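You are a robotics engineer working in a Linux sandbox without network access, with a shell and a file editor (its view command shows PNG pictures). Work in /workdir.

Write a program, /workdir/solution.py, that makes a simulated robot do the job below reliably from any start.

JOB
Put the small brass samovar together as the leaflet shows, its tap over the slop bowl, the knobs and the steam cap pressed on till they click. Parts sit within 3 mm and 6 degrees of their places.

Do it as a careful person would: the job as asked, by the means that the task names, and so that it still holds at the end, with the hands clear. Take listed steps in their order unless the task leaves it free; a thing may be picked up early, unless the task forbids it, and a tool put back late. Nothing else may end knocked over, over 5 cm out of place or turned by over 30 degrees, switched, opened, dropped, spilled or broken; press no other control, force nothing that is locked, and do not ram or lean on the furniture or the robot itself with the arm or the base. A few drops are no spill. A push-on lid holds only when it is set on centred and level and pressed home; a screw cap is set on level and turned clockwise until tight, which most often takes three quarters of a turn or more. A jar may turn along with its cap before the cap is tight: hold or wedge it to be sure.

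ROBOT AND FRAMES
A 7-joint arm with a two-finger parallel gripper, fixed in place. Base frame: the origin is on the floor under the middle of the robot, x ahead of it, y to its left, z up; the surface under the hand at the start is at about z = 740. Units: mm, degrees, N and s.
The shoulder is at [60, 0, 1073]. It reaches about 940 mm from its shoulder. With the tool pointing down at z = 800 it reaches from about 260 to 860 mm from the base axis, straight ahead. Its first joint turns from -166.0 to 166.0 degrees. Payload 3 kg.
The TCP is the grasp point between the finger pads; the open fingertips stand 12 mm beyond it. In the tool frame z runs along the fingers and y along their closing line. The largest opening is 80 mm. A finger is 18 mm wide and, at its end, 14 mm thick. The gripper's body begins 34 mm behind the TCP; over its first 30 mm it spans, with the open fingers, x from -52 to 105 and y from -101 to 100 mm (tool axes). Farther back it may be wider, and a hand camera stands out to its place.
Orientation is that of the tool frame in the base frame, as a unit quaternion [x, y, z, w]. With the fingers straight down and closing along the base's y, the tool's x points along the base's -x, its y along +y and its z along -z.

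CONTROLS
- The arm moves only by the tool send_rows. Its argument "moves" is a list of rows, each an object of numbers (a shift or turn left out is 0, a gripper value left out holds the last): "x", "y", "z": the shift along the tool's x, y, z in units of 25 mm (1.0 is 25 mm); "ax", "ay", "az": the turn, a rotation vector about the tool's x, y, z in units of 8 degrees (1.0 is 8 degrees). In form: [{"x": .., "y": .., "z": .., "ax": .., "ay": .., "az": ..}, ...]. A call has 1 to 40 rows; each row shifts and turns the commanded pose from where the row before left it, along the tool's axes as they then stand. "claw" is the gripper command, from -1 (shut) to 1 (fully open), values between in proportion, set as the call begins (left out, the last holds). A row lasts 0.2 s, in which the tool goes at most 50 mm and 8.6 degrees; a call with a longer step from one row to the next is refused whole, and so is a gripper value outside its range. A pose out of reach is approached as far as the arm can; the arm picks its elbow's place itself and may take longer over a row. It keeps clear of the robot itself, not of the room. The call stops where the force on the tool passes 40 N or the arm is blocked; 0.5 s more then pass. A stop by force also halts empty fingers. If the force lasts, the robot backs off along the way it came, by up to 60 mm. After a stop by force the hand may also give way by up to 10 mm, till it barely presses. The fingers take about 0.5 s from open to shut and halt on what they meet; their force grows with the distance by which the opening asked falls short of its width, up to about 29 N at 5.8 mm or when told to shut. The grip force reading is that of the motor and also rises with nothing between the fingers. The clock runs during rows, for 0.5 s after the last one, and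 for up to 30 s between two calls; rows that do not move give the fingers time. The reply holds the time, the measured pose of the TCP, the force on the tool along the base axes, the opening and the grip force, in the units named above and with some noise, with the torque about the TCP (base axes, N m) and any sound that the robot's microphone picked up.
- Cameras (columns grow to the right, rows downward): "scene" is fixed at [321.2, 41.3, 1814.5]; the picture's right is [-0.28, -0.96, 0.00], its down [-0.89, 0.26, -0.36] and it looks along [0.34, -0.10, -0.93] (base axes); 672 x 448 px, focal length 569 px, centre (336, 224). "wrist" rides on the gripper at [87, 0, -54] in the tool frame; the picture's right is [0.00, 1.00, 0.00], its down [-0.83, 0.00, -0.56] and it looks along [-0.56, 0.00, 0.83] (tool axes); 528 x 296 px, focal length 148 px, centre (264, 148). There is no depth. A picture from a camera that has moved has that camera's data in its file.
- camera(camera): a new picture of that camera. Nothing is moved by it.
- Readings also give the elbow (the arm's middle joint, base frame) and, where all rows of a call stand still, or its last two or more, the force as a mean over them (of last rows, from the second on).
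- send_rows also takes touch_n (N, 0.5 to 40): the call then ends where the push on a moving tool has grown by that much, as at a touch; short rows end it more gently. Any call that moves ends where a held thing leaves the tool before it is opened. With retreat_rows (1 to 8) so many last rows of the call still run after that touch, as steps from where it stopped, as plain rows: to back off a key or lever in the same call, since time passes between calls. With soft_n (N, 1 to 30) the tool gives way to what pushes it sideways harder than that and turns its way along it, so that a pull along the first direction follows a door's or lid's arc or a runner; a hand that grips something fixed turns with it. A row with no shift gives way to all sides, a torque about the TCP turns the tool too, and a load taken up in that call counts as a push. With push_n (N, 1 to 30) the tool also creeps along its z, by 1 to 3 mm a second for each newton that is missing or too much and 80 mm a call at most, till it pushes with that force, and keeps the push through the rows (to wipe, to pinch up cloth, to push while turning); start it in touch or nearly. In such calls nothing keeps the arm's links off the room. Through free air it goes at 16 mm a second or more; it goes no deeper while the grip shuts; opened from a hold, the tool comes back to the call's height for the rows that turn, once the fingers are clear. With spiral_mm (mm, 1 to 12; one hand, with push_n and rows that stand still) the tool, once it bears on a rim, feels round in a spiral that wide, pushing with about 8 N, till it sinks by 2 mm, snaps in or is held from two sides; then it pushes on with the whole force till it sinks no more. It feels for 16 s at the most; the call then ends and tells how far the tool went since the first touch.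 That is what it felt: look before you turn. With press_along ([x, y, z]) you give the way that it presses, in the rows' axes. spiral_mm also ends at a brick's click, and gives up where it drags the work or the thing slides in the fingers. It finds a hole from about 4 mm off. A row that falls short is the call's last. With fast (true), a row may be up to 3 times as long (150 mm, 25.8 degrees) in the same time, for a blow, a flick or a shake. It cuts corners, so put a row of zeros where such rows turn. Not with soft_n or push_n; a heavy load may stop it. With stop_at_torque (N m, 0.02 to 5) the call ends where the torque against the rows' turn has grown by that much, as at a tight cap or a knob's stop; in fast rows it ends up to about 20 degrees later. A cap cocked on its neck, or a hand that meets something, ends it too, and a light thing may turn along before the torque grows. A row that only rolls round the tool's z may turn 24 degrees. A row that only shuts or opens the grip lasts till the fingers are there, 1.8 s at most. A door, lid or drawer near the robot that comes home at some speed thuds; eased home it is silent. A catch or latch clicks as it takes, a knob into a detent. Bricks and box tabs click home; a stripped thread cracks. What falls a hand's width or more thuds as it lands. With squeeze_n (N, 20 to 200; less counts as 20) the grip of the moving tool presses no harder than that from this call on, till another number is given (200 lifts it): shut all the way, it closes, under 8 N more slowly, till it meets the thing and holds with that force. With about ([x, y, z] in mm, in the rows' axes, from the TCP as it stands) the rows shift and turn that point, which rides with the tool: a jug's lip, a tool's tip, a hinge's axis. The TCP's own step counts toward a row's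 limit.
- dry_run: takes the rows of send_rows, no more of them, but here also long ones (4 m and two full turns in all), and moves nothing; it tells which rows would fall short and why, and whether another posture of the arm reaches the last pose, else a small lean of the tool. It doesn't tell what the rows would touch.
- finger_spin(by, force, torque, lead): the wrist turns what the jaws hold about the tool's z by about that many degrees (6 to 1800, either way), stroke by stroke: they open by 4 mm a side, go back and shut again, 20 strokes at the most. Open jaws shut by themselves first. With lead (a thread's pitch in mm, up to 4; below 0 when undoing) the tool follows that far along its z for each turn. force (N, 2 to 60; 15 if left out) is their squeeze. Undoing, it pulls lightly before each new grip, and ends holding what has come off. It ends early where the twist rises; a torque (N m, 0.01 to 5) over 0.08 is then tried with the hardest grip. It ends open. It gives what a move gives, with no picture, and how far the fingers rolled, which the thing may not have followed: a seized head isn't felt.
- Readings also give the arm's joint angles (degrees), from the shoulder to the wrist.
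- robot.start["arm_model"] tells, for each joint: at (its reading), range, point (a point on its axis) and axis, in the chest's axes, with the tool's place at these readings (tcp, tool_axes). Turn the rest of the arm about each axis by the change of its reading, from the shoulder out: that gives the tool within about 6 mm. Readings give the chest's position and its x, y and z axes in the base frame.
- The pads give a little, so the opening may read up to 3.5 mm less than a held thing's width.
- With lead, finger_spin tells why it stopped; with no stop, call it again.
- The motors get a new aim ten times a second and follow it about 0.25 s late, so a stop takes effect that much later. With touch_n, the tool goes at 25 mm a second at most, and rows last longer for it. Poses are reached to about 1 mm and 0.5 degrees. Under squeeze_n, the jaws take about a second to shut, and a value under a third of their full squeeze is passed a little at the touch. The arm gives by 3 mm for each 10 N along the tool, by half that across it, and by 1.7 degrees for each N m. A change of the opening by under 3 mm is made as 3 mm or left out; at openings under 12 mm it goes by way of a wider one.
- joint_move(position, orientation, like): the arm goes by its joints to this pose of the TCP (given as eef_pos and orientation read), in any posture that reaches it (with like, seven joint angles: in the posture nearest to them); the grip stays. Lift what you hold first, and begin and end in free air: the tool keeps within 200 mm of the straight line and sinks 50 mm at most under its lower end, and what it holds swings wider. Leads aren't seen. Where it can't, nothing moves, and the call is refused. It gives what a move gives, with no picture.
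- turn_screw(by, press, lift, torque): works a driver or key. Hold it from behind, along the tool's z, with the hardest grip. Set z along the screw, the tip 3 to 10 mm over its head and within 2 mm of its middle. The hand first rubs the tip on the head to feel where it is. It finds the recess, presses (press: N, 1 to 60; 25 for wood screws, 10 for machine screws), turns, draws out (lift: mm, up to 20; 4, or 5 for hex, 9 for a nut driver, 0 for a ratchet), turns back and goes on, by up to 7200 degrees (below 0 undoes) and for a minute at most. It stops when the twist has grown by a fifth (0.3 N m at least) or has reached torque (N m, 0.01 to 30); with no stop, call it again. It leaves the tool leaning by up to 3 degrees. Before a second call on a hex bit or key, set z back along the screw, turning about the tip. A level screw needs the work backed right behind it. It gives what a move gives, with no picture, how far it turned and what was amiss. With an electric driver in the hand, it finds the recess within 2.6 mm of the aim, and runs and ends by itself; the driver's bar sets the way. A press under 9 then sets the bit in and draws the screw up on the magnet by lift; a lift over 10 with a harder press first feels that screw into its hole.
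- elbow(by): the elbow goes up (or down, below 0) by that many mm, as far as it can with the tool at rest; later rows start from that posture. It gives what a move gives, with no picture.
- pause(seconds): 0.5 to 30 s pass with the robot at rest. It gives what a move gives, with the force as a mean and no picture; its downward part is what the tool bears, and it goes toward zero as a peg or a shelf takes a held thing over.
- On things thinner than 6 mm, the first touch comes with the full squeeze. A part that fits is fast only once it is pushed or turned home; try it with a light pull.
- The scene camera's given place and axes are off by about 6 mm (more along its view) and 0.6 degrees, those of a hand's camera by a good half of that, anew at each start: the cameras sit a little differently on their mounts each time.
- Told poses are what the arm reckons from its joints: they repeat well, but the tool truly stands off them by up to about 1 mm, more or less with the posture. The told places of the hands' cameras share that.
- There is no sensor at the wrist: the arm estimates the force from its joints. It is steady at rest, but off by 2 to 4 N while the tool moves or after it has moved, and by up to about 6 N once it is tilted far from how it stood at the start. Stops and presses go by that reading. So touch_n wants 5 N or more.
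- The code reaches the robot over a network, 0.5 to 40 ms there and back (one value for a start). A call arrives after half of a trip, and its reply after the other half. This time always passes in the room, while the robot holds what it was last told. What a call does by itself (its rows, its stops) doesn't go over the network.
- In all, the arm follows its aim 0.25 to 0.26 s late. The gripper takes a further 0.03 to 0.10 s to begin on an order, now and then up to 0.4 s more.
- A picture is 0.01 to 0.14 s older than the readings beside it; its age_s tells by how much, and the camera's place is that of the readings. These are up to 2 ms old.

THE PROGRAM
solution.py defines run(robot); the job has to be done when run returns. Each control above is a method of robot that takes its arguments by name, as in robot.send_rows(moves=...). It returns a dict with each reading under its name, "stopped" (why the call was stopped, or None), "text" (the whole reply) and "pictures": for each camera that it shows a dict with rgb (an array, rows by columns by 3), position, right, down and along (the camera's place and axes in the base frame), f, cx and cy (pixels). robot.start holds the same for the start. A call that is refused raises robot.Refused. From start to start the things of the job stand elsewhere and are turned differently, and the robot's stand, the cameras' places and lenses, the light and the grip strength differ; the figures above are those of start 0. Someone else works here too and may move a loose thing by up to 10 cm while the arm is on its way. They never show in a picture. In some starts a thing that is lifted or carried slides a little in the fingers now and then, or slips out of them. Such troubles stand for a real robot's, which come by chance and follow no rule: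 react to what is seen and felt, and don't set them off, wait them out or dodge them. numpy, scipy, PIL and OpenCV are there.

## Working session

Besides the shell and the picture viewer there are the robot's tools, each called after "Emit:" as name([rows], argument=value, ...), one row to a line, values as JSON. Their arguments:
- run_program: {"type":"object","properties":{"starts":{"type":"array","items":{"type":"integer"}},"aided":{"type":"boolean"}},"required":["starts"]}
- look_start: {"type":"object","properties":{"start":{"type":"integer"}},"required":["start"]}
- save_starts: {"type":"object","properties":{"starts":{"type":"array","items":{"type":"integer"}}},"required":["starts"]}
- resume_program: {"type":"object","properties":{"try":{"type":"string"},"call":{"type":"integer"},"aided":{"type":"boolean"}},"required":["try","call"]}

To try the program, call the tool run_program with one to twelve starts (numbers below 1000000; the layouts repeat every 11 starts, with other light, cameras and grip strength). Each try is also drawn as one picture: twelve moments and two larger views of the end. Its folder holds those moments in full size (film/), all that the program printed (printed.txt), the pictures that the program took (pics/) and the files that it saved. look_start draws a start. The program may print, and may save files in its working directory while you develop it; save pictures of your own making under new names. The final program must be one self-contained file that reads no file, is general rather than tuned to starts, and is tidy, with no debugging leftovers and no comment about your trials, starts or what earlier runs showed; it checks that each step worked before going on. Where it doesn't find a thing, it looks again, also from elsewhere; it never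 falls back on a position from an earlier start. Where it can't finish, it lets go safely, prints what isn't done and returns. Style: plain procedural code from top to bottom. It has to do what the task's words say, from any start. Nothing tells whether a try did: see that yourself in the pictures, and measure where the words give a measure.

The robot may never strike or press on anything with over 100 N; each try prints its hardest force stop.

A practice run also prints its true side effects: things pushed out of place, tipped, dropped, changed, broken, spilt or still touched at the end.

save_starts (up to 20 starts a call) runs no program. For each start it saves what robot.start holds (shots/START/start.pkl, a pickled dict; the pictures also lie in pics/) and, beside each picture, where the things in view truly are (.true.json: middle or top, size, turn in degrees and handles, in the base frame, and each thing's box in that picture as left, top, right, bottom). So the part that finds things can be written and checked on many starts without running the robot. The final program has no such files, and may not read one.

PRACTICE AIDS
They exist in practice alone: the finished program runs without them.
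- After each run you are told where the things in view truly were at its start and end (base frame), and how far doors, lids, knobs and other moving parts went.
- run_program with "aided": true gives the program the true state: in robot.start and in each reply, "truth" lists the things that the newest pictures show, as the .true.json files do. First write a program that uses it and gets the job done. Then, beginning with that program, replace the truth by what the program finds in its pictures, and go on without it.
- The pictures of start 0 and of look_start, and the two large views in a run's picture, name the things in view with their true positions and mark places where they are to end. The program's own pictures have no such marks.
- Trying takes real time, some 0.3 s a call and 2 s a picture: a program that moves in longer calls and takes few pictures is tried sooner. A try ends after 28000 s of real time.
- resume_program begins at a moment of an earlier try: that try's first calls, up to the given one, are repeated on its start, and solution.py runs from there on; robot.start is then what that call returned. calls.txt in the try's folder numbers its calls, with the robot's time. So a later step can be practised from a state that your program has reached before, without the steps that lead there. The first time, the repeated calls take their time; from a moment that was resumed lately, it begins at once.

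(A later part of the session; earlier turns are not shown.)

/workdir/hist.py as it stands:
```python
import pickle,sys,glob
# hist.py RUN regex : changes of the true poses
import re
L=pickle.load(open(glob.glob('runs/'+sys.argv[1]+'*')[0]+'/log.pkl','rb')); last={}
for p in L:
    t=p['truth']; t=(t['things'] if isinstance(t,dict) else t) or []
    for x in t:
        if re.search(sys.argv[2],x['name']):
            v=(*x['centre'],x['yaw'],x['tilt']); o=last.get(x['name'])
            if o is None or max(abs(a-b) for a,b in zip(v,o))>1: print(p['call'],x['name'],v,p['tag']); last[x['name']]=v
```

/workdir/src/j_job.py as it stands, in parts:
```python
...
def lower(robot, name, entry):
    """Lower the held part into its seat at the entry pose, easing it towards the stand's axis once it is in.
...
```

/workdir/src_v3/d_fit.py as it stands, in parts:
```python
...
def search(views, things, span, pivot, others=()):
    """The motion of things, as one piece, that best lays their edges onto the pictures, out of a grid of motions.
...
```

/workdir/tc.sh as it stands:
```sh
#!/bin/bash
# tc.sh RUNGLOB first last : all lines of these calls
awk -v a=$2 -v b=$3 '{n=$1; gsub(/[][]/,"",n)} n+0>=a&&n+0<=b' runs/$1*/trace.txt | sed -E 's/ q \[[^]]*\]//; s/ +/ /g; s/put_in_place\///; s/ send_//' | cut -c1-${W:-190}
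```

```bash
cd /workdir; W=260 ./tc.sh 029_start16 252 256 | grep -v picture | sed 's/install\///'; grep -E '^ +\[254\]' runs/029_start16/trace.txt | cut -c100-600; echo; W=170 ./tc.sh 029_start15 208 228 | grep -vE "picture|in sight" | sed 's/install\///'; python3 hist.py 029_start15 'steam|brass lid' | sed -n 3,30p | cut -c1-100
```

```text
[252] gripped knob 17.2 match 0.46 [-0.5 0.4 -0. -0.2 -0.1 0. ] err [1.2 1. 0. ]
 [253] pick_up t 476.4 [543.7, -227.9, 766.6] F [-1.3, -1.1, 0.2] w 17.2 44.1 
 [254] set_in t 484.9 [461.9, 42.0, 773.7] F [-0.6, -0.9, -0.4] w 0.0 33.6 STOP stopped in row 40: the force on the tool passed its limit at 81 N (the readings are from a 
[254] DROPPED knob [461.9 42.7 754.7] yaw -30 tilt 0
 [255] set_fingers {'claw': 1.0} t 486.4 [462.1, 42.1, 773.7] F [-0.1, -1.0, -0.5] w 79.6 0.0 
 [256] find_again/search_for/look_from/travel t 490.7 [471.8, 42.8, 930.7] F [-0.2, -0.7, 0.6] w 79.6 0.1 
 33.6 q [25, 19, -13, 152, 26, 10, 47] STOP stopped in row 40: the force on the tool passed its limit at 81 N (the readings are from a 

 [208] set_in t 391.9 [788.6, 14.5, 955.4] F [-0.9, -0.9, -1.7] w 14.8 34.9 
 [209] set_in t 393.1 [788.8, 14.7, 939.5] F [-0.5, -0.7, -2.7] w 14.8 35.0 
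[210] held steam cap [ 2.3 -2.1] across 0.7 match 0.50 [ 1.9 -1.7 -3.1] 0.64
[210] TILTED
[210] stack [ 0.5 -0.1 0. ] match 0.49
[210] guide lid [0.1 0.2 1.4] match 0.30 err [-1. 0.6 -0. ] -0.7
 [211] set_in/lower t 394.7 [787.1, 14.9, 929.4] F [-0.2, -0.3, -2.1] w 14.8 35.3 
 [212] set_in/lower {'touch_n': 8} t 396.3 [787.3, 14.5, 924.4] F [-1.5, -0.2, 4.0] w 14.8 35.4 
[212] SHORT (0, 0) [-0.1 -0.4 6.1] 4.0
 [213] set_in t 397.8 [787.4, 15.1, 941.3] F [-0.7, -0.4, -1.0] w 14.8 35.0 
[214] held steam cap [ 0. -0.1] across 0.1 match 0.51 [ 0. -0.1 0.2] 0.51
[214] stack [ 0.5 0.1 -0.1] match 0.48
[214] guide lid [-0. -0.2 0.5] match 0.32 err [-1. 0.3 -0. ] -0.2
 [215] set_in/lower t 399.5 [787.7, 15.2, 929.4] F [-0.9, 0.2, 0.7] w 14.8 35.1 
 [216] set_in/lower {'touch_n': 8} t 401.0 [787.7, 15.2, 924.2] F [-2.1, -1.1, 4.8] w 14.8 35.3 
 [217] set_in/lower/press t 401.7 [787.6, 15.2, 924.2] F [-0.1, -1.2, 5.7] w 14.8 35.2 
 [218] set_in/lower/press t 402.5 [787.8, 15.2, 924.0] F [-1.6, -1.0, 8.9] w 14.8 35.1 
 [219] set_in/lower/press t 403.2 [788.2, 15.2, 923.7] F [-1.5, -1.0, 11.6] w 14.8 35.1 
 [220] set_in/lower/press t 403.9 [788.6, 15.0, 923.1] F [-1.1, -1.1, 13.8] w 14.8 35.3 
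 [221] set_in/lower/press t 404.7 [788.0, 15.2, 917.3] F [-1.9, -0.6, 7.8] w 14.8 34.2 
 [222] set_in/lower/press t 405.4 [788.4, 15.3, 916.7] F [-2.0, -0.9, 11.1] w 14.4 35.2 
 [223] set_in/lower/press t 406.1 [788.9, 15.3, 916.7] F [-2.4, -1.0, 14.9] w 14.4 35.2 
 [224] set_in/lower/press t 406.9 [788.9, 15.3, 916.6] F [-2.0, -0.8, 17.8] w 14.4 34.7 
 [225] set_in/lower/press t 407.6 [789.2, 15.3, 916.2] F [-1.7, -0.7, 20.8] w 14.4 35.1 
 [226] set_in/lower/press t 408.3 [790.2, 15.1, 916.2] F [-1.0, -0.7, 23.3] w 14.4 34.9 
 [227] set_in/lower/press t 409.1 [790.4, 15.2, 916.1] F [-0.9, -0.6, 24.9] w 14.4 35.1 
 [228] set_in/lower/press t 409.8 [789.5, 15.2, 912.6] F [-1.5, 0.3, 23.4] w 14.8 34.7 
[228] pressed False 23.4 [ 2. 0.2 -5.7]
192 brass lid (752.0, 11.0, 954.0, -86.0, 0) install/put_in_place/set_in
198 brass lid (750.0, 12.0, 903.0, -86.0, 0) install/put_in_place
210 steam cap (790.0, 15.0, 933.0, -34.0, 0) install/put_in_place/set_in
214 steam cap (788.0, 15.0, 935.0, -34.0, 3) install/put_in_place/set_in
233 steam cap (784.0, 15.0, 912.0, -38.0, 56) install/put_in_place
262 steam cap (784.0, 15.0, 912.0, -45.0, 59) install/inspect/look_round/look_from
276 steam cap (788.0, 16.0, 931.0, -51.0, 58) install/put_in_place/set_in
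289 brass lid (753.0, 11.0, 903.0, -87.0, 0) install/put_in_place
289 steam cap (784.0, 20.0, 910.0, 176.0, 150) install/put_in_place
329 brass lid (753.0, 8.0, 903.0, -77.0, 0) install/pick_up
329 steam cap (782.0, 21.0, 911.0, -175.0, 150) install/pick_up
332 brass lid (751.0, 10.0, 903.0, -78.0, 0) install/put_in_place/set_in
332 steam cap (788.0, 14.0, 934.0, -175.0, 150) install/put_in_place/set_in
345 steam cap (784.0, 9.0, 910.0, -139.0, 172) install/put_in_place
705 brass lid (752.0, 11.0, 903.0, -80.0, 0) install/put_in_place/set_in
802 brass lid (751.0, 13.0, 903.0, -81.0, 0) install/put_in_place
877 steam cap (785.0, 9.0, 910.0, -142.0, 180) look_from
```

```bash
cd /workdir; cat > t30.py <<'E'
import re,glob,json
for f in sorted(glob.glob('runs/02[369]*/trace.txt')):
    seq=[]; name=None; out=[]; held=''
    for l in open(f):
        m=re.match(r'\[\d+\] gripped (.*?) \d',l)
        if m: name=m[1]
        if name not in ('steam cap','knob','second knob'): continue
        if 'TILTED' in l or 'SLID' in l: held+=l.split()[1][0]
        m=re.search(r'lower(/press)? send_ (.*?) t \S+ (\[.*?\]) F (\[.*?\])',l)
        if m and (m[1] or 'touch' in m[2]): seq.append('%.1f/%.0f'%(json.loads(m[3])[2]-901.5-(15 if name=='steam cap' else 19),json.loads(m[4])[2])+'*'*('snap' in l))
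        if re.match(r'\[\d+\] (SHORT|lowered)',l): out.append(name[:3]+held+' '+' '.join(seq if len(seq)<5 else seq[:2]+['..']+seq[-2:])); seq=[]; held=''
    print(f[5:16],' | '.join(out[:7]))
E
python3 t30.py; grep -hE "^\[.*(held|TILTED|SLID)" runs/02[69]*/trace.txt | grep -B1 -E "TILTED|SLID" | grep -v '^--' | paste - - | sed -E 's/ +/ /g' | cut -c1-130
```

```text
023_start0/ ste 4.6/1 2.4/1 .. -0.3/18* 1.3/-1 | kno 3.8/1 1.7/1 .. -0.8/16* -0.7/2 | sec 7.6/8 | sec 3.0/2 0.9/3 .. -0.3/23* -0.3/4
023_start4/ 
026_start1/ ste 3.3/1 1.9/1 .. 0.2/15* 0.6/3 | kno 1.5/2 0.6/4 .. -0.5/16* -0.5/4 | sec 7.2/8 | sec 6.9/7 1.4/1 .. -0.9/18* -0.8/2
026_start2/ ste 3.1/0 1.5/1 .. -0.9/18* -0.4/-1 | kno 3.1/1 0.9/-1 .. -0.2/19* -0.3/0 | sec 2.8/-2 1.9/-0 .. -0.3/15* -0.2/-0
026_start3/ 
026_start5/ steT 7.2/3 2.1/-0 .. 0.4/16* 0.5/1 | kno 7.9/2 | kno 8.0/3 | kno 7.9/1 | kno 7.9/1 | kno 2.4/1 1.0/3 .. -0.4/14* -0.4/3 | secT 8.0/-1
026_start6/ ste 5.9/4 1.3/2 .. -0.5/16* -0.4/2 | kno 6.9/6 | kno 7.4/0 | kno 7.5/1 | kno 7.4/-1 | kno 3.4/-0 0.9/1 .. -1.1/13* -0.9/1 | sec 2.1/-1 1.4/-2 .. -1.0/20* -0.8/-0
026_start7/ steT 5.6/3 1.8/0 .. -1.0/21* -0.7/1 | kno 2.7/1 1.6/0 .. -0.3/15* -0.2/1 | sec 3.0/0 0.9/1 .. -0.8/22* -0.6/2
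029_start10 ste 4.6/4 0.7/0 .. -1.6/22* -1.3/2 | kno 3.0/2 1.0/1 .. -1.1/23* -0.6/-2 | sec 3.3/1 0.7/0 .. -0.7/16* -0.6/-1
029_start15 steT 7.9/4 | ste 7.7/5 7.7/6 .. -3.9/23 -3.4/0 | steS 13.8/-1 13.3/2 .. 7.6/6 7.8/-1 | steSS 14.3/-1 12.0/-1 .. 7.0/0 7.0/-0 | kno 10.0/-0 | kno 9.9/-1 | kno 10.0/-1
029_start16 ste 3.1/2 1.2/1 .. -0.5/16* -0.4/1 | knoT 9.5/2 | kno 8.0/2 | kno 9.5/2 | kno 1.3/2 1.1/5 .. -0.3/16* -0.1/2 | secT 2.9/-0 1.3/2 .. -0.2/15* -0.1/2
029_start3/ ste 2.6/0 1.9/2 .. -0.5/17* 0.0/1 | kno 8.3/1 | kno 8.1/2 | kno 8.9/1 | kno 7.4/7 7.2/10 .. -0.6/9* -0.5/2 | secT 2.8/0 0.7/1 .. -1.3/21* -0.8/1
029_start8/ ste 5.5/5 1.9/1 .. -0.8/20* -0.3/-1 | kno 9.9/2 | kno 9.9/2 | kno 10.3/1 | kno 3.0/1 2.0/2 .. 0.2/16* 0.0/4 | sec 3.3/0 1.2/0 .. 0.3/18* 0.1/-0
029_start9/ ste 5.6/3 2.1/-0 .. -0.3/17* 0.0/0 | kno 2.8/1 1.1/1 .. -0.1/21* -0.2/2 | sec 8.2/7 | sec 7.8/6 | sec 8.6/2 | sec 7.5/-0 5.3/-0 .. -0.3/16* -0.2/0
[314] held sieve [ 3.1 -8.5] across 5.4 match 0.26 [ 3. -8.1 2.1] 0.38	[314] SLID
[333] held china lid [ 0.9 -0.5] across 0.1 match 0.25 [-0.5 -1.1 -7.8] 0.32	[333] TILTED
[116] held key [-0. -0.2] across 0.2 match 0.25 [-1.9 0.8 -2.6] 0.31	[116] TILTED
[134] held tube [-0.6 -2. ] across 2.0 match 0.40 [ 0.5 -2.1 1.5] 0.41	[134] SLID
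[185] held steam cap [ 0. -0.1] across 0.1 match 0.45 [ 0.7 -0.7 -3.2] 0.67	[185] TILTED
[251] held second knob [ 0.5 -0.1] across 0.2 match 0.42 [-1. 1. -2.6] 0.50	[251] TILTED
[334] held china lid [ 0.6 -1.2] across 0.7 match 0.22 [ -2.9 0.5 -13.7] 0.33	[334] TILTED
[40] held slop bowl [-5.4 -9.5] across 10.9 match 0.19 [ -4.3 -10.6 4.5] 0.27	[40] TILTED
[46] held slop bowl [-3.4 0.9] across 0.9 match 0.28 [-2.6 -1.6 -5.2] 0.41	[46] TILTED
[65] held collar [0.8 1.3] across 1.6 match 0.28 [ 0.9 1.2 -0.1] 0.28	[65] SLID
[196] held steam cap [-0.6 -0.3] across 0.6 match 0.35 [ 1. -1.1 -4.4] 0.47	[196] TILTED
[111] held key [ 0.2 -2.3] across 1.8 match 0.34 [-0. -2.2 -0.8] 0.35	[111] SLID
[129] held tube [ 2.5 -10.4] across 9.5 match 0.24 [ 1.7 -10.1 1.3] 0.26	[129] SLID
[192] held lid [ 1.7 -4.6] across 4.2 match 0.44 [ 1.6 -4.6 0. ] 0.44	[192] SLID
[210] held steam cap [ 2.3 -2.1] across 0.7 match 0.50 [ 1.9 -1.7 -3.1] 0.64	[210] TILTED
[276] held steam cap [ -1.9 -10. ] across 9.6 match 0.24 [ -2.6 -10.2 -10.3] 0.25	[276] SLID
[332] held steam cap [-2.7 -8.1] across 8.3 match 0.15 [ -0.7 -10. 2.8] 0.17	[332] SLID
[334] held steam cap [-2.5 -9.8] across 9.7 match 0.17 [-1.9 -9.2 2.8] 0.15	[334] SLID
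[650] held knob [-0.9 0.7] across 0.2 match 0.49 [-1.2 0.7 -2.6] 0.60	[650] TILTED
[736] held knob [-0.2 0.3] across 0.1 match 0.43 [-1.2 0.6 -3.2] 0.52	[736] TILTED
[849] held sieve [ 2.8 -3.5] across 1.6 match 0.31 [ 2.9 -3.1 2. ] 0.45	[849] SLID
[357] held knob [-1.4 0.9] across 0.1 match 0.47 [-2.5 1.5 -2.7] 0.54	[357] TILTED
[394] held second knob [-0.9 0.5] across 0.0 match 0.46 [-1.5 0.7 -2.5] 0.53	[394] TILTED
[269] held second knob [ 0.6 -0.2] across 0.2 match 0.42 [ 0.2 -0.2 -3.3] 0.50	[269] TILTED
[333] held sieve [ 3.7 -4.3] across 1.6 match 0.26 [ 2.2 -3.1 2. ] 0.38	[333] SLID
```

```bash
cd /workdir && ls && wc -l src/*.py && cat mk.sh
```

```text
ba.py
base0.py
cls15.pkl
cls23.pkl
corr.pkl
dev.py
devtail.py
e1.py
ed.py
gb2.py
gba.py
gba1.pkl
gba2.pkl
gba3.pkl
grid.py
hist.py
lib.py
mk.sh
ml.py
mont.py
mounts.pkl
o1.txt
o2.txt
pics
pv.py
res12.pkl
res35.pkl
resx.pkl
rs.sh
runs
sheet.py
shots
solution.py
src
src_v1
src_v2
src_v3
start0
t1.py
t10.py
t11.py
t12.py
t13.py
t14.py
t15.py
t16.py
t17.py
t18.py
t19.py
t2.py
t20.py
t21.py
t22.py
t23.py
t24.py
t25.py
t26.py
t27.py
t28.py
t29.py
t3.py
t30.py
t4.py
t5.py
t6.py
t7.py
t8.py
t9.py
tc.sh
tr.sh
truth15.pkl
tune.py
x0.py
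x1.py
x2.py
x3.py
x4.py
x5.py
x6.py
   22 src/a_head.py
  113 src/b_models.py
  203 src/c_vision.py
  144 src/d_fit.py
  262 src/e_find.py
  105 src/f_motion.py
  200 src/g_plan.py
  213 src/h_look.py
  213 src/i_take.py
  178 src/j_job.py
 1653 total
#!/bin/bash
# usage: mk.sh [extra files]  -> solution.py with dev logging
cd /workdir; cat src/[a-z]_*.py "$@" devtail.py > solution.py; python3 -c "import ast;ast.parse(open('solution.py').read())"
```

```bash
cd /workdir && cat src/a_head.py src/b_models.py
```

```text
"""Assemble the small brass samovar in the order of its leaflet.

Every part is modelled as a few solids of revolution. The models are fitted to the edges in the
pictures: to find a part, to see how it lies in the fingers, and to check that it sits in its place.
Poses are 4 x 4 matrices in the base frame; lengths are in mm, angles in degrees.
"""
from collections import namedtuple
from itertools import combinations, product

import cv2
import numpy as np
from scipy.sparse import coo_matrix
from scipy.sparse.csgraph import dijkstra
from scipy.spatial.transform import Rotation

arm = {}      # the latest readings, the commanded pose and the camera's mount
room = {}     # the table's tint, and where the leaflet stands
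world = {}    # the pose of every part that has been found
held = {}     # the part in the fingers, with its pose in the hand and the grip that holds it
built = []    # the parts that sit in their places


# ---------------------------------------------------------------- the parts
# A part's frame has its origin under its axis and z up; in the finished samovar its x points to the back.

TABLE = 740.0
BOWL_RING = (-104.1, 0.0)
TAP = (-84.0, 0.0)
PINS = ((0.0, 40.7), (0.0, -40.7))
VENT = (40.7, 0.0)


def solid(colour, profile, origin=(0, 0, 0), axis=(0, 0, 1), arc=(0, 360), square=False):
    """A solid of revolution from its section, a list of (radius, height) running anticlockwise."""
    section = np.array(profile, float)
    frame = np.eye(4)
    frame[:3, :3] = Rotation.align_vectors([axis], [(0, 0, 1)])[0].as_matrix()
    frame[:3, 3] = origin
    filled = np.zeros((int(section[:, 1].max() * 4) + 8, int(section[:, 0].max() * 4) + 8), np.uint8)
    past_axis = np.where(section[:, :1] > 0, section, section - (2, 0))
    cv2.fillPoly(filled, [np.round((past_axis * 4 + (0, 3)) * 16).astype(np.int32)], 1, shift=4)
    filled = cv2.erode(filled, np.ones((5, 5), np.uint8)).astype(bool)
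    return {"colour": colour, "section": section, "frame": frame, "filled": filled, "arc": arc, "square": square}


def rod(colour, start, end, radius):
    axis = np.subtract(end, start)
    length = np.linalg.norm(axis)
    return solid(colour, [(0, 0), (radius, 0), (radius, length), (0, length)], start, axis / length)


def bent_rod(colour, points, radius):
    return [rod(colour, a, b, radius) for a, b in zip(points, points[1:])]


MODELS = {
    "stand": [
        solid("brass", [(0, 0), (69.7, 0), (71.5, 6.1), (66, 4.5), (0, 4.5)], arc=(-141, 141)),
        solid("brass", [(0, 0), (45.2, 0), (46.2, 7.7), (24.8, 16), (23.3, 26.8), (18.7, 25), (18.5, 16),
                        (0, 16)]),
        solid("brass", [(0, 0), (39.2, 0), (40.3, 6.1), (36, 4.5), (0, 4.5)], (*BOWL_RING, 0), arc=(90, 270)),
        solid("brass", [(21, 1), (24, 1), (23.4, 7.8), (20.9, 7.8)], (*BOWL_RING, 0)),
        rod("brass", (-58, 42, 5), (-102, 40, 5), 1.3), rod("brass", (-58, -42, 5), (-102, -40, 5), 1.3)],
    "slop bowl": [solid("brass", [(0, 0), (19.6, 0), (20.5, 7), (29.1, 25), (29.6, 27), (25.7, 27), (17.2, 4), (0, 4)])],
    "ash cup": [solid("dark", [(0, 0), (17, 0), (18, 1.5), (18, 22), (15, 22), (15, 3), (0, 3)])],
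    "collar": [solid("brass", [(24.6, 0), (29.5, 0), (28.6, 5), (28.6, 42), (29.6, 42), (30.2, 44), (25.4, 44),
                               (25.5, 29), (20, 29), (20, 26), (24.5, 24)])],
    "grate": [solid("dark", [(0, 0), (24.3, 0), (24.3, 4), (6, 4), (6, 21), (4, 23), (0, 23)])],
    "body": [
        solid("brass", [(16, 0), (24.7, 0), (24.7, 9.5), (33, 12), (42, 17), (49.4, 23.8), (54.3, 34), (56.4, 45),
                        (57.2, 56), (57, 68), (56.6, 79), (54.2, 92), (55.2, 96), (51, 96), (50.4, 80), (53.5, 56),
                        (52, 40), (48, 29), (41, 21), (32, 16), (23, 14), (22, 23), (20, 23), (20, 12), (15.5, 12)]),
        solid("brass", [(0, 16), (9, 21), (10.3, 47.2), (6.8, 47.2), (6, 26), (0, 26)], (*TAP, 0)),
        rod("brass", (-50, 0, 30), (-78, 0, 30), 5),
        *bent_rod("brass", [(-92, 0, 30), (-101, 0, 29.5), (-104.5, 0, 24), (-104.5, 0, 9.5)], 4),
        rod("dark", (-23, 78, 84), (23, 78, 84), 5.8), rod("dark", (-23, -78, 84), (23, -78, 84), 5.8)],
    "tube": [solid("copper", [(15.7, 0), (18.7, 0), (18.7, 137), (15.7, 137)])],
    "key": [
        solid("brass", [(0, 0), (4.3, 0), (5.5, 2), (5.5, 20), (9, 20), (9, 23), (5, 25), (0, 25)]),
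        rod("brass", (-3, 0, 38.2), (3, 0, 38.2), 13.6)],
    "key block": [solid("wood", [(0, 0), (39, 0), (39, 26), (0, 26)], square=True)],
    "ring": [solid("brass", [(47.5, 0), (49.7, 1), (49.7, 7), (55.9, 7.2), (56.4, 8.6), (53.3, 9.8), (54.4, 17),
                             (49.1, 16.2), (49.8, 9.6), (46.9, 8.9)])],
    "lid": [
        solid("brass", [(45, 0), (48.7, 1), (48.7, 7), (55.3, 7), (54.6, 8.7), (52.2, 12), (28, 12.8), (23.6, 14.6),
                        (24, 26.2), (19.1, 26.2), (19.8, 7), (45, 7)]),
        rod("brass", (*PINS[0], 10), (*PINS[0], 21), 2.8), rod("brass", (*PINS[1], 10), (*PINS[1], 21), 2.8),
        solid("brass", [(2, 10), (3.6, 10), (3.6, 19), (2, 19)], (*VENT, 0))],
    "knob": [solid("dark", [(3.7, 0), (7.8, 0), (7, 4.5), (8.9, 12), (8.7, 16), (6.5, 22), (0, 22), (0, 12), (3.7, 12)])],
    "steam cap": [solid("brass", [(5, 0), (7.8, 0), (7.8, 13.2), (4.5, 16.3), (0, 17.5), (0, 11), (5, 11)])],
    "crown": [solid("brass", [(20, 0), (22.9, 0), (22.8, 19.5), (29.4, 25.7), (30.2, 40), (26.8, 40), (26.3, 29.4),
                              (19.3, 29.4)])],
    "teapot": [
        solid("white", [(0, 0), (24.5, 0), (24.5, 10), (31, 16), (35.3, 22), (36.6, 28), (35.2, 34), (32.4, 41), (26, 46),
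                        (23.5, 47.5), (23.7, 56), (20, 56), (19.5, 46), (32, 30), (22, 12), (0, 12)]),
        *bent_rod("white", [(0, 32, 22.3), (0, 44.7, 27.3), (0, 50.2, 43.5), (0, 57.5, 51.4)], 4),
        *bent_rod("white", [(0, -31, 41.5), (0, -49, 43.6), (0, -56.3, 37), (0, -56.5, 29.5), (0, -51.5, 23.5),
                            (0, -32, 20.5)], 4)],
    "sieve": [solid("white", [(0, 0), (15, 0), (17.2, 4), (18.5, 29), (22.8, 29), (23.3, 40), (17.5, 40), (15, 4), (0, 4)])],
    "china lid": [
        solid("white", [(0, 0), (15.5, 0), (16.5, 2), (16.5, 7), (23.1, 7), (23.6, 9), (17, 13), (6, 14.5), (0, 14.5)]),
        solid("red", [(0, 12), (5.5, 12), (7, 19), (7, 25), (4, 28), (0, 28)])],
}

MODELS["second knob"] = MODELS["knob"]
ROUND = [name for name in MODELS if name not in ("stand", "body", "key", "key block", "lid", "teapot")]

# Straight edges of one finger and of the palm in the hand's frame, with y counted from the finger's pad.
GRIPPER_EDGES = np.array([
    [(-9, 14.5, -6), (-9, 14.5, 5)], [(-9, 9, -6), (-9, 9.2, 5)], [(-9, 0, -9.25), (-9, 6, -9.35)],
    [(-9, 17.2, 7.7), (-9, 25.3, 20)], [(-9, 26.5, 25), (-9, 26.4, 30)], [(9, 1.6, 5), (9, 6, 5.1)],
    [(-7, 7.3, 6.3), (7, 7.2, 6.45)], [(9, 9.3, 8.6), (9, 14.3, 17.8)], [(-13.9, -35, 34.2), (-13.9, 40, 34.1)]])


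def surface(name, spacing=1.5):
    """Points all over a part's surface."""
    points = []
    for piece in MODELS[name]:
        section, (start, end) = piece["section"], np.radians(piece["arc"])
        for a, b in zip(section, np.roll(section, -1, axis=0)):
            for r, z in np.linspace(a, b, int(np.linalg.norm(b - a) / spacing) + 1, endpoint=False):
                turn = np.linspace(start, end, int(r * (end - start) / spacing) + 2)
                if piece["square"]:
                    r = r / np.sqrt(2) / np.maximum(abs(np.cos(turn)), abs(np.sin(turn)))
                circle = np.column_stack([r * np.cos(turn), r * np.sin(turn), z + 0 * turn])
                points.append(circle @ piece["frame"][:3, :3].T + piece["frame"][:3, 3])
    if name == "stand":
        points.append(np.mgrid[-104:-56:spacing, -39:40:spacing, 4:5].reshape(3, -1).T)
    return np.vstack(points).astype(np.float32)


SURFACES = {name: surface(name) for name in MODELS}
EXTENTS = {name: np.linalg.norm(points, axis=1).max() for name, points in SURFACES.items()}
```

```bash
cd /workdir && cat src/j_job.py
```

```text
# ---------------------------------------------------------------- setting a part in its seat

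def check_hold(view):
    """See how the held part lies in the fingers now. Tells whether it was seen there."""
    name, hand = held["name"], level(arm["hand"])
    motion, match = locate([view], [(name, world[name])], (4, 0, 10, 0, 0, 0), hand, obstacles())
    tilting, better = locate([view], [(name, world[name])], (4, 0, 10, 0, 14, 0), hand, obstacles())
    ray = (hand - view["camera"])[:3, 3] / apart(hand, view["camera"])
    shift = motion[:3, 3]
    across = shift - ray * (shift @ ray)
    say('held', name, (inverse(hand) @ motion @ hand)[[0, 2], 3], 'across %.1f match %.2f' % (np.linalg.norm(across), match), vec(inverse(hand) @ tilting @ hand)[[0, 2, 4]], '%.2f' % better)
    if better > match + 0.06 and tilt_of(tilting) > 2.5:
        say('TILTED')
        motion, match = tilting, better
    elif np.linalg.norm(across) > 1.5:
        say('SLID')
        motion = pose(shift - 0.6 * ray * (shift[:2] @ ray[:2]) / (ray[:2] @ ray[:2]))
    else:
        motion = pose(0.5 * across + 0.2 * (shift - across))
    if match > 0.15:
        world[name] = motion @ world[name]
        held["pose"] = inverse(arm["hand"]) @ world[name]
    return match > 0.15


def check_samovar(view, guide):
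    """See where the samovar stands now, and the part of it that guides the next. Tells whether they were seen."""
    names = ["stand", "body"] if "body" in built else ["stand"]
    pivot = world["stand"]
    motion, match = locate([view], [(name, world[name]) for name in names], (4, 4, 0, 0, 0, 2.5), pivot, everything_but(*names))
    say('stack', vec(inverse(pivot) @ motion @ pivot)[[0, 1, 5]], 'match %.2f' % match)
    if match > 0.22 and (guide == "stand" or apart(motion @ pivot, pivot) > 2):
        for name in ("stand", *built):
            world[name] = motion @ world[name]
    if guide == "stand":
        return match > 0.25
    where = world[guide]
    motion, close = locate([view], [(guide, where)], (2, 2, 0, 0, 0, 2 * (guide not in ROUND)), level(where), everything_but(guide))
    say('guide', guide, vec(inverse(where) @ motion @ where)[[0, 1, 5]], 'match %.2f' % close, ERR(guide, motion @ where))
    in_sight, whole = (len(visible_edges(view, guide, where, others)[0]) for others in (everything_but(guide), ()))
    say('  in sight %.2f' % (in_sight / whole))
    if close > 0.2 and in_sight > 0.4 * whole:
        world[guide] = motion @ where
    return max(match, close) > 0.22


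def press(robot, goal):
    """Press straight down, a little harder each time, till the part clicks."""
    for _ in range(14):
        if arm["clicked"] or arm["push"] > 30 or arm["hand"][2, 3] < goal[2, 3] - 3:
            break
        move(robot, raised(arm["aim"], -2), step=2.1)
    say('pressed', arm["clicked"], arm["push"], (arm["hand"] - goal)[:3, 3])
    move(robot, at_height(arm["aim"], arm["hand"][2, 3]), step=2.5)


def lower(robot, name, entry):
    """Lower the held part into its seat at the entry pose, easing it towards the stand's axis once it is in.
    It stops just short of the bottom, for a push there would turn the parts below."""
    depth, goal = SEATS[name].depth, entry @ inverse(held["pose"])
    move(robot, raised(goal, depth + 7), raised(goal, depth + 2), step=4.0)
    if name in PRESSED:
        move(robot, raised(goal, 3), step=2.0, touch_n=8)
        if held and (arm["clicked"] or arm["hand"][2, 3] < goal[2, 3] + depth - 3):
            press(robot, goal)
            return True
        return False
    off_axis = (world["stand"] - entry)[:2, 3] * (SEATS[name].offset == (0, 0) and depth > 8)
    centred = pose((*off_axis * min(1, 0.9 / max(np.linalg.norm(off_axis), 0.1)), 1.4)) @ goal
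    move(robot, raised(goal, max(depth - 5, 0)), centred, step=2.5, touch_n=8)
    return arm["hand"][2, 3] < goal[2, 3] + min(3.5, depth - 1.2)


def set_in(robot, name):
    """Carry the held part to its seat and set it in, a little to each side if it lands on the rim."""
    seat, spin = SEATS[name], pose(yaw=held["grip"].spin)
    for dx, dy in ((0, 0), (0, 0), (1.3, 0), (-1.3, 0), (0, 1.3), (0, -1.3), (1.6, 1.6), (-1.6, 1.6), (-1.6, -1.6), (1.6, -1.6)):
        hover = raised(seat_of(name) @ spin @ inverse(held["pose"]), seat.depth + 14)
        if tilt_of(inverse(hover) @ arm["hand"]) > 30:
            travel(robot, hover, step=20.0)
        elif np.linalg.norm((hover - arm["hand"])[:2, 3]) > 12:
            move(robot, *route(hover), step=20.0, halts=False)
            raise_elbow(robot)
        else:
            move(robot, at_height(arm["aim"], hover[2, 3]), hover, step=6.0)
        if not held:
            return False
        view = look(robot)
        if apart(arm["hand"], hover) > 6 or not check_hold(view):
            continue
        if not check_samovar(view, seat.guide):
            find_again(robot, "stand")
        elif lower(robot, name, pose((dx, dy, 0)) @ seat_of(name) @ spin) and held:
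            say('lowered', (dx, dy), vec(inverse(seat_of(name)) @ world[name])[:3], arm["push"])
            return True
        say('SHORT', (dx, dy), vec(inverse(seat_of(name)) @ world[name])[:3], arm["push"])
        if not held:
            return False
    return False


def put_in_place(robot, name):
    """Set the held part in its seat, let go and see how it sits."""
    if set_in(robot, name):
        let_go(robot)
        where = level(world[name], seat_of(name)[2, 3])
        move(robot, at_height(arm["aim"], top_of(name, where) + 45), step=12.0, claw=claw(50 if name in PRESSED else 80))
        world[name], match = fit_standing([look(robot)], name, where, 2)
        say('placed', name, vec(inverse(seat_of(name)) @ world[name])[:3], 'match %.2f' % match, ERR(name, world[name]))
        if arm["clicked"] or match > 0.18 and sits_well(name, world[name]) or inspect(robot, name, where):
            return
    elif held:
        say('WOULD NOT GO IN', name, P(world[name]))
        put_down(robot)
        return
    say('DROPPED', name, name in world and P(world[name]))
    set_fingers(robot, 80)
    find_again(robot, name)


def press_home(robot, name):
    """Press a part that sits on its pin home with the shut fingers. Tells whether it clicked or is down all the way."""
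    top = top_of(name, world[name]) + 12
    on_top = pose((*world[name][:2, 3], top_of(name, seat_of(name)) + 12), bearing_of(world[name][:3, 3]))
    travel(robot, at_height(on_top, top + 25), claw=-1.0)
    move(robot, at_height(on_top, top + 6), step=4.0)
    move(robot, on_top, step=2.0, touch_n=8)
    press(robot, on_top)
    home = arm["clicked"] or abs(arm["hand"][2, 3] - on_top[2, 3]) < 1.5
    move(robot, at_height(arm["aim"], top + 40), step=6.0)
    set_fingers(robot, 80)
    return home


# ---------------------------------------------------------------- the job

def install(robot, name):
    """Get a part into its place, from wherever it is or falls. Tells whether it sits there."""
    arm["clicked"] = False
    for _ in range(12):
        if name not in world and not find_again(robot, name):
            return False
        where = world[name]
        if name in PRESSED and over_seat(name, where, 4) and tilt_of(where) < 20 and where[2, 3] > seat_of(name)[2, 3] - 3:
            if arm["clicked"] or press_home(robot, name):
                world[name] = seat_of(name)
                return True
            inspect(robot, name, where)
        elif sits_well(name, where):
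            return True
        else:
            pick_up(robot, name)
            arm["clicked"] = False
            if held and held["grip"].spin is None:
                put_down(robot)
            elif held:
                put_in_place(robot, name)
    return False


def run(robot):
    arm["mount"] = np.eye(4)
    note(robot.start)
    arm["aim"] = arm["hand"]
    survey(robot)
    say('survey', vec(arm["mount"]), [name for name in MODELS if name not in world])
    if "stand" in world or search_for(robot, "stand"):
        for name in SEATS:
            if not install(robot, name):
                break
            built.append(name)
    if len(built) == len(SEATS):
        look_from(robot, edge_on(world["key"]))
        for turn in (90, 45, 0, -45, -90):
            look_from(robot, raised(world["stand"], 250) @ pose(yaw=turn) @ pose((-20, 0, 0)))
    travel(robot, pose((450, 0, TABLE + 330)), claw=1.0)
    if len(built) < len(SEATS):
        print("Not done:", ", ".join(name for name in SEATS if name not in built))
```

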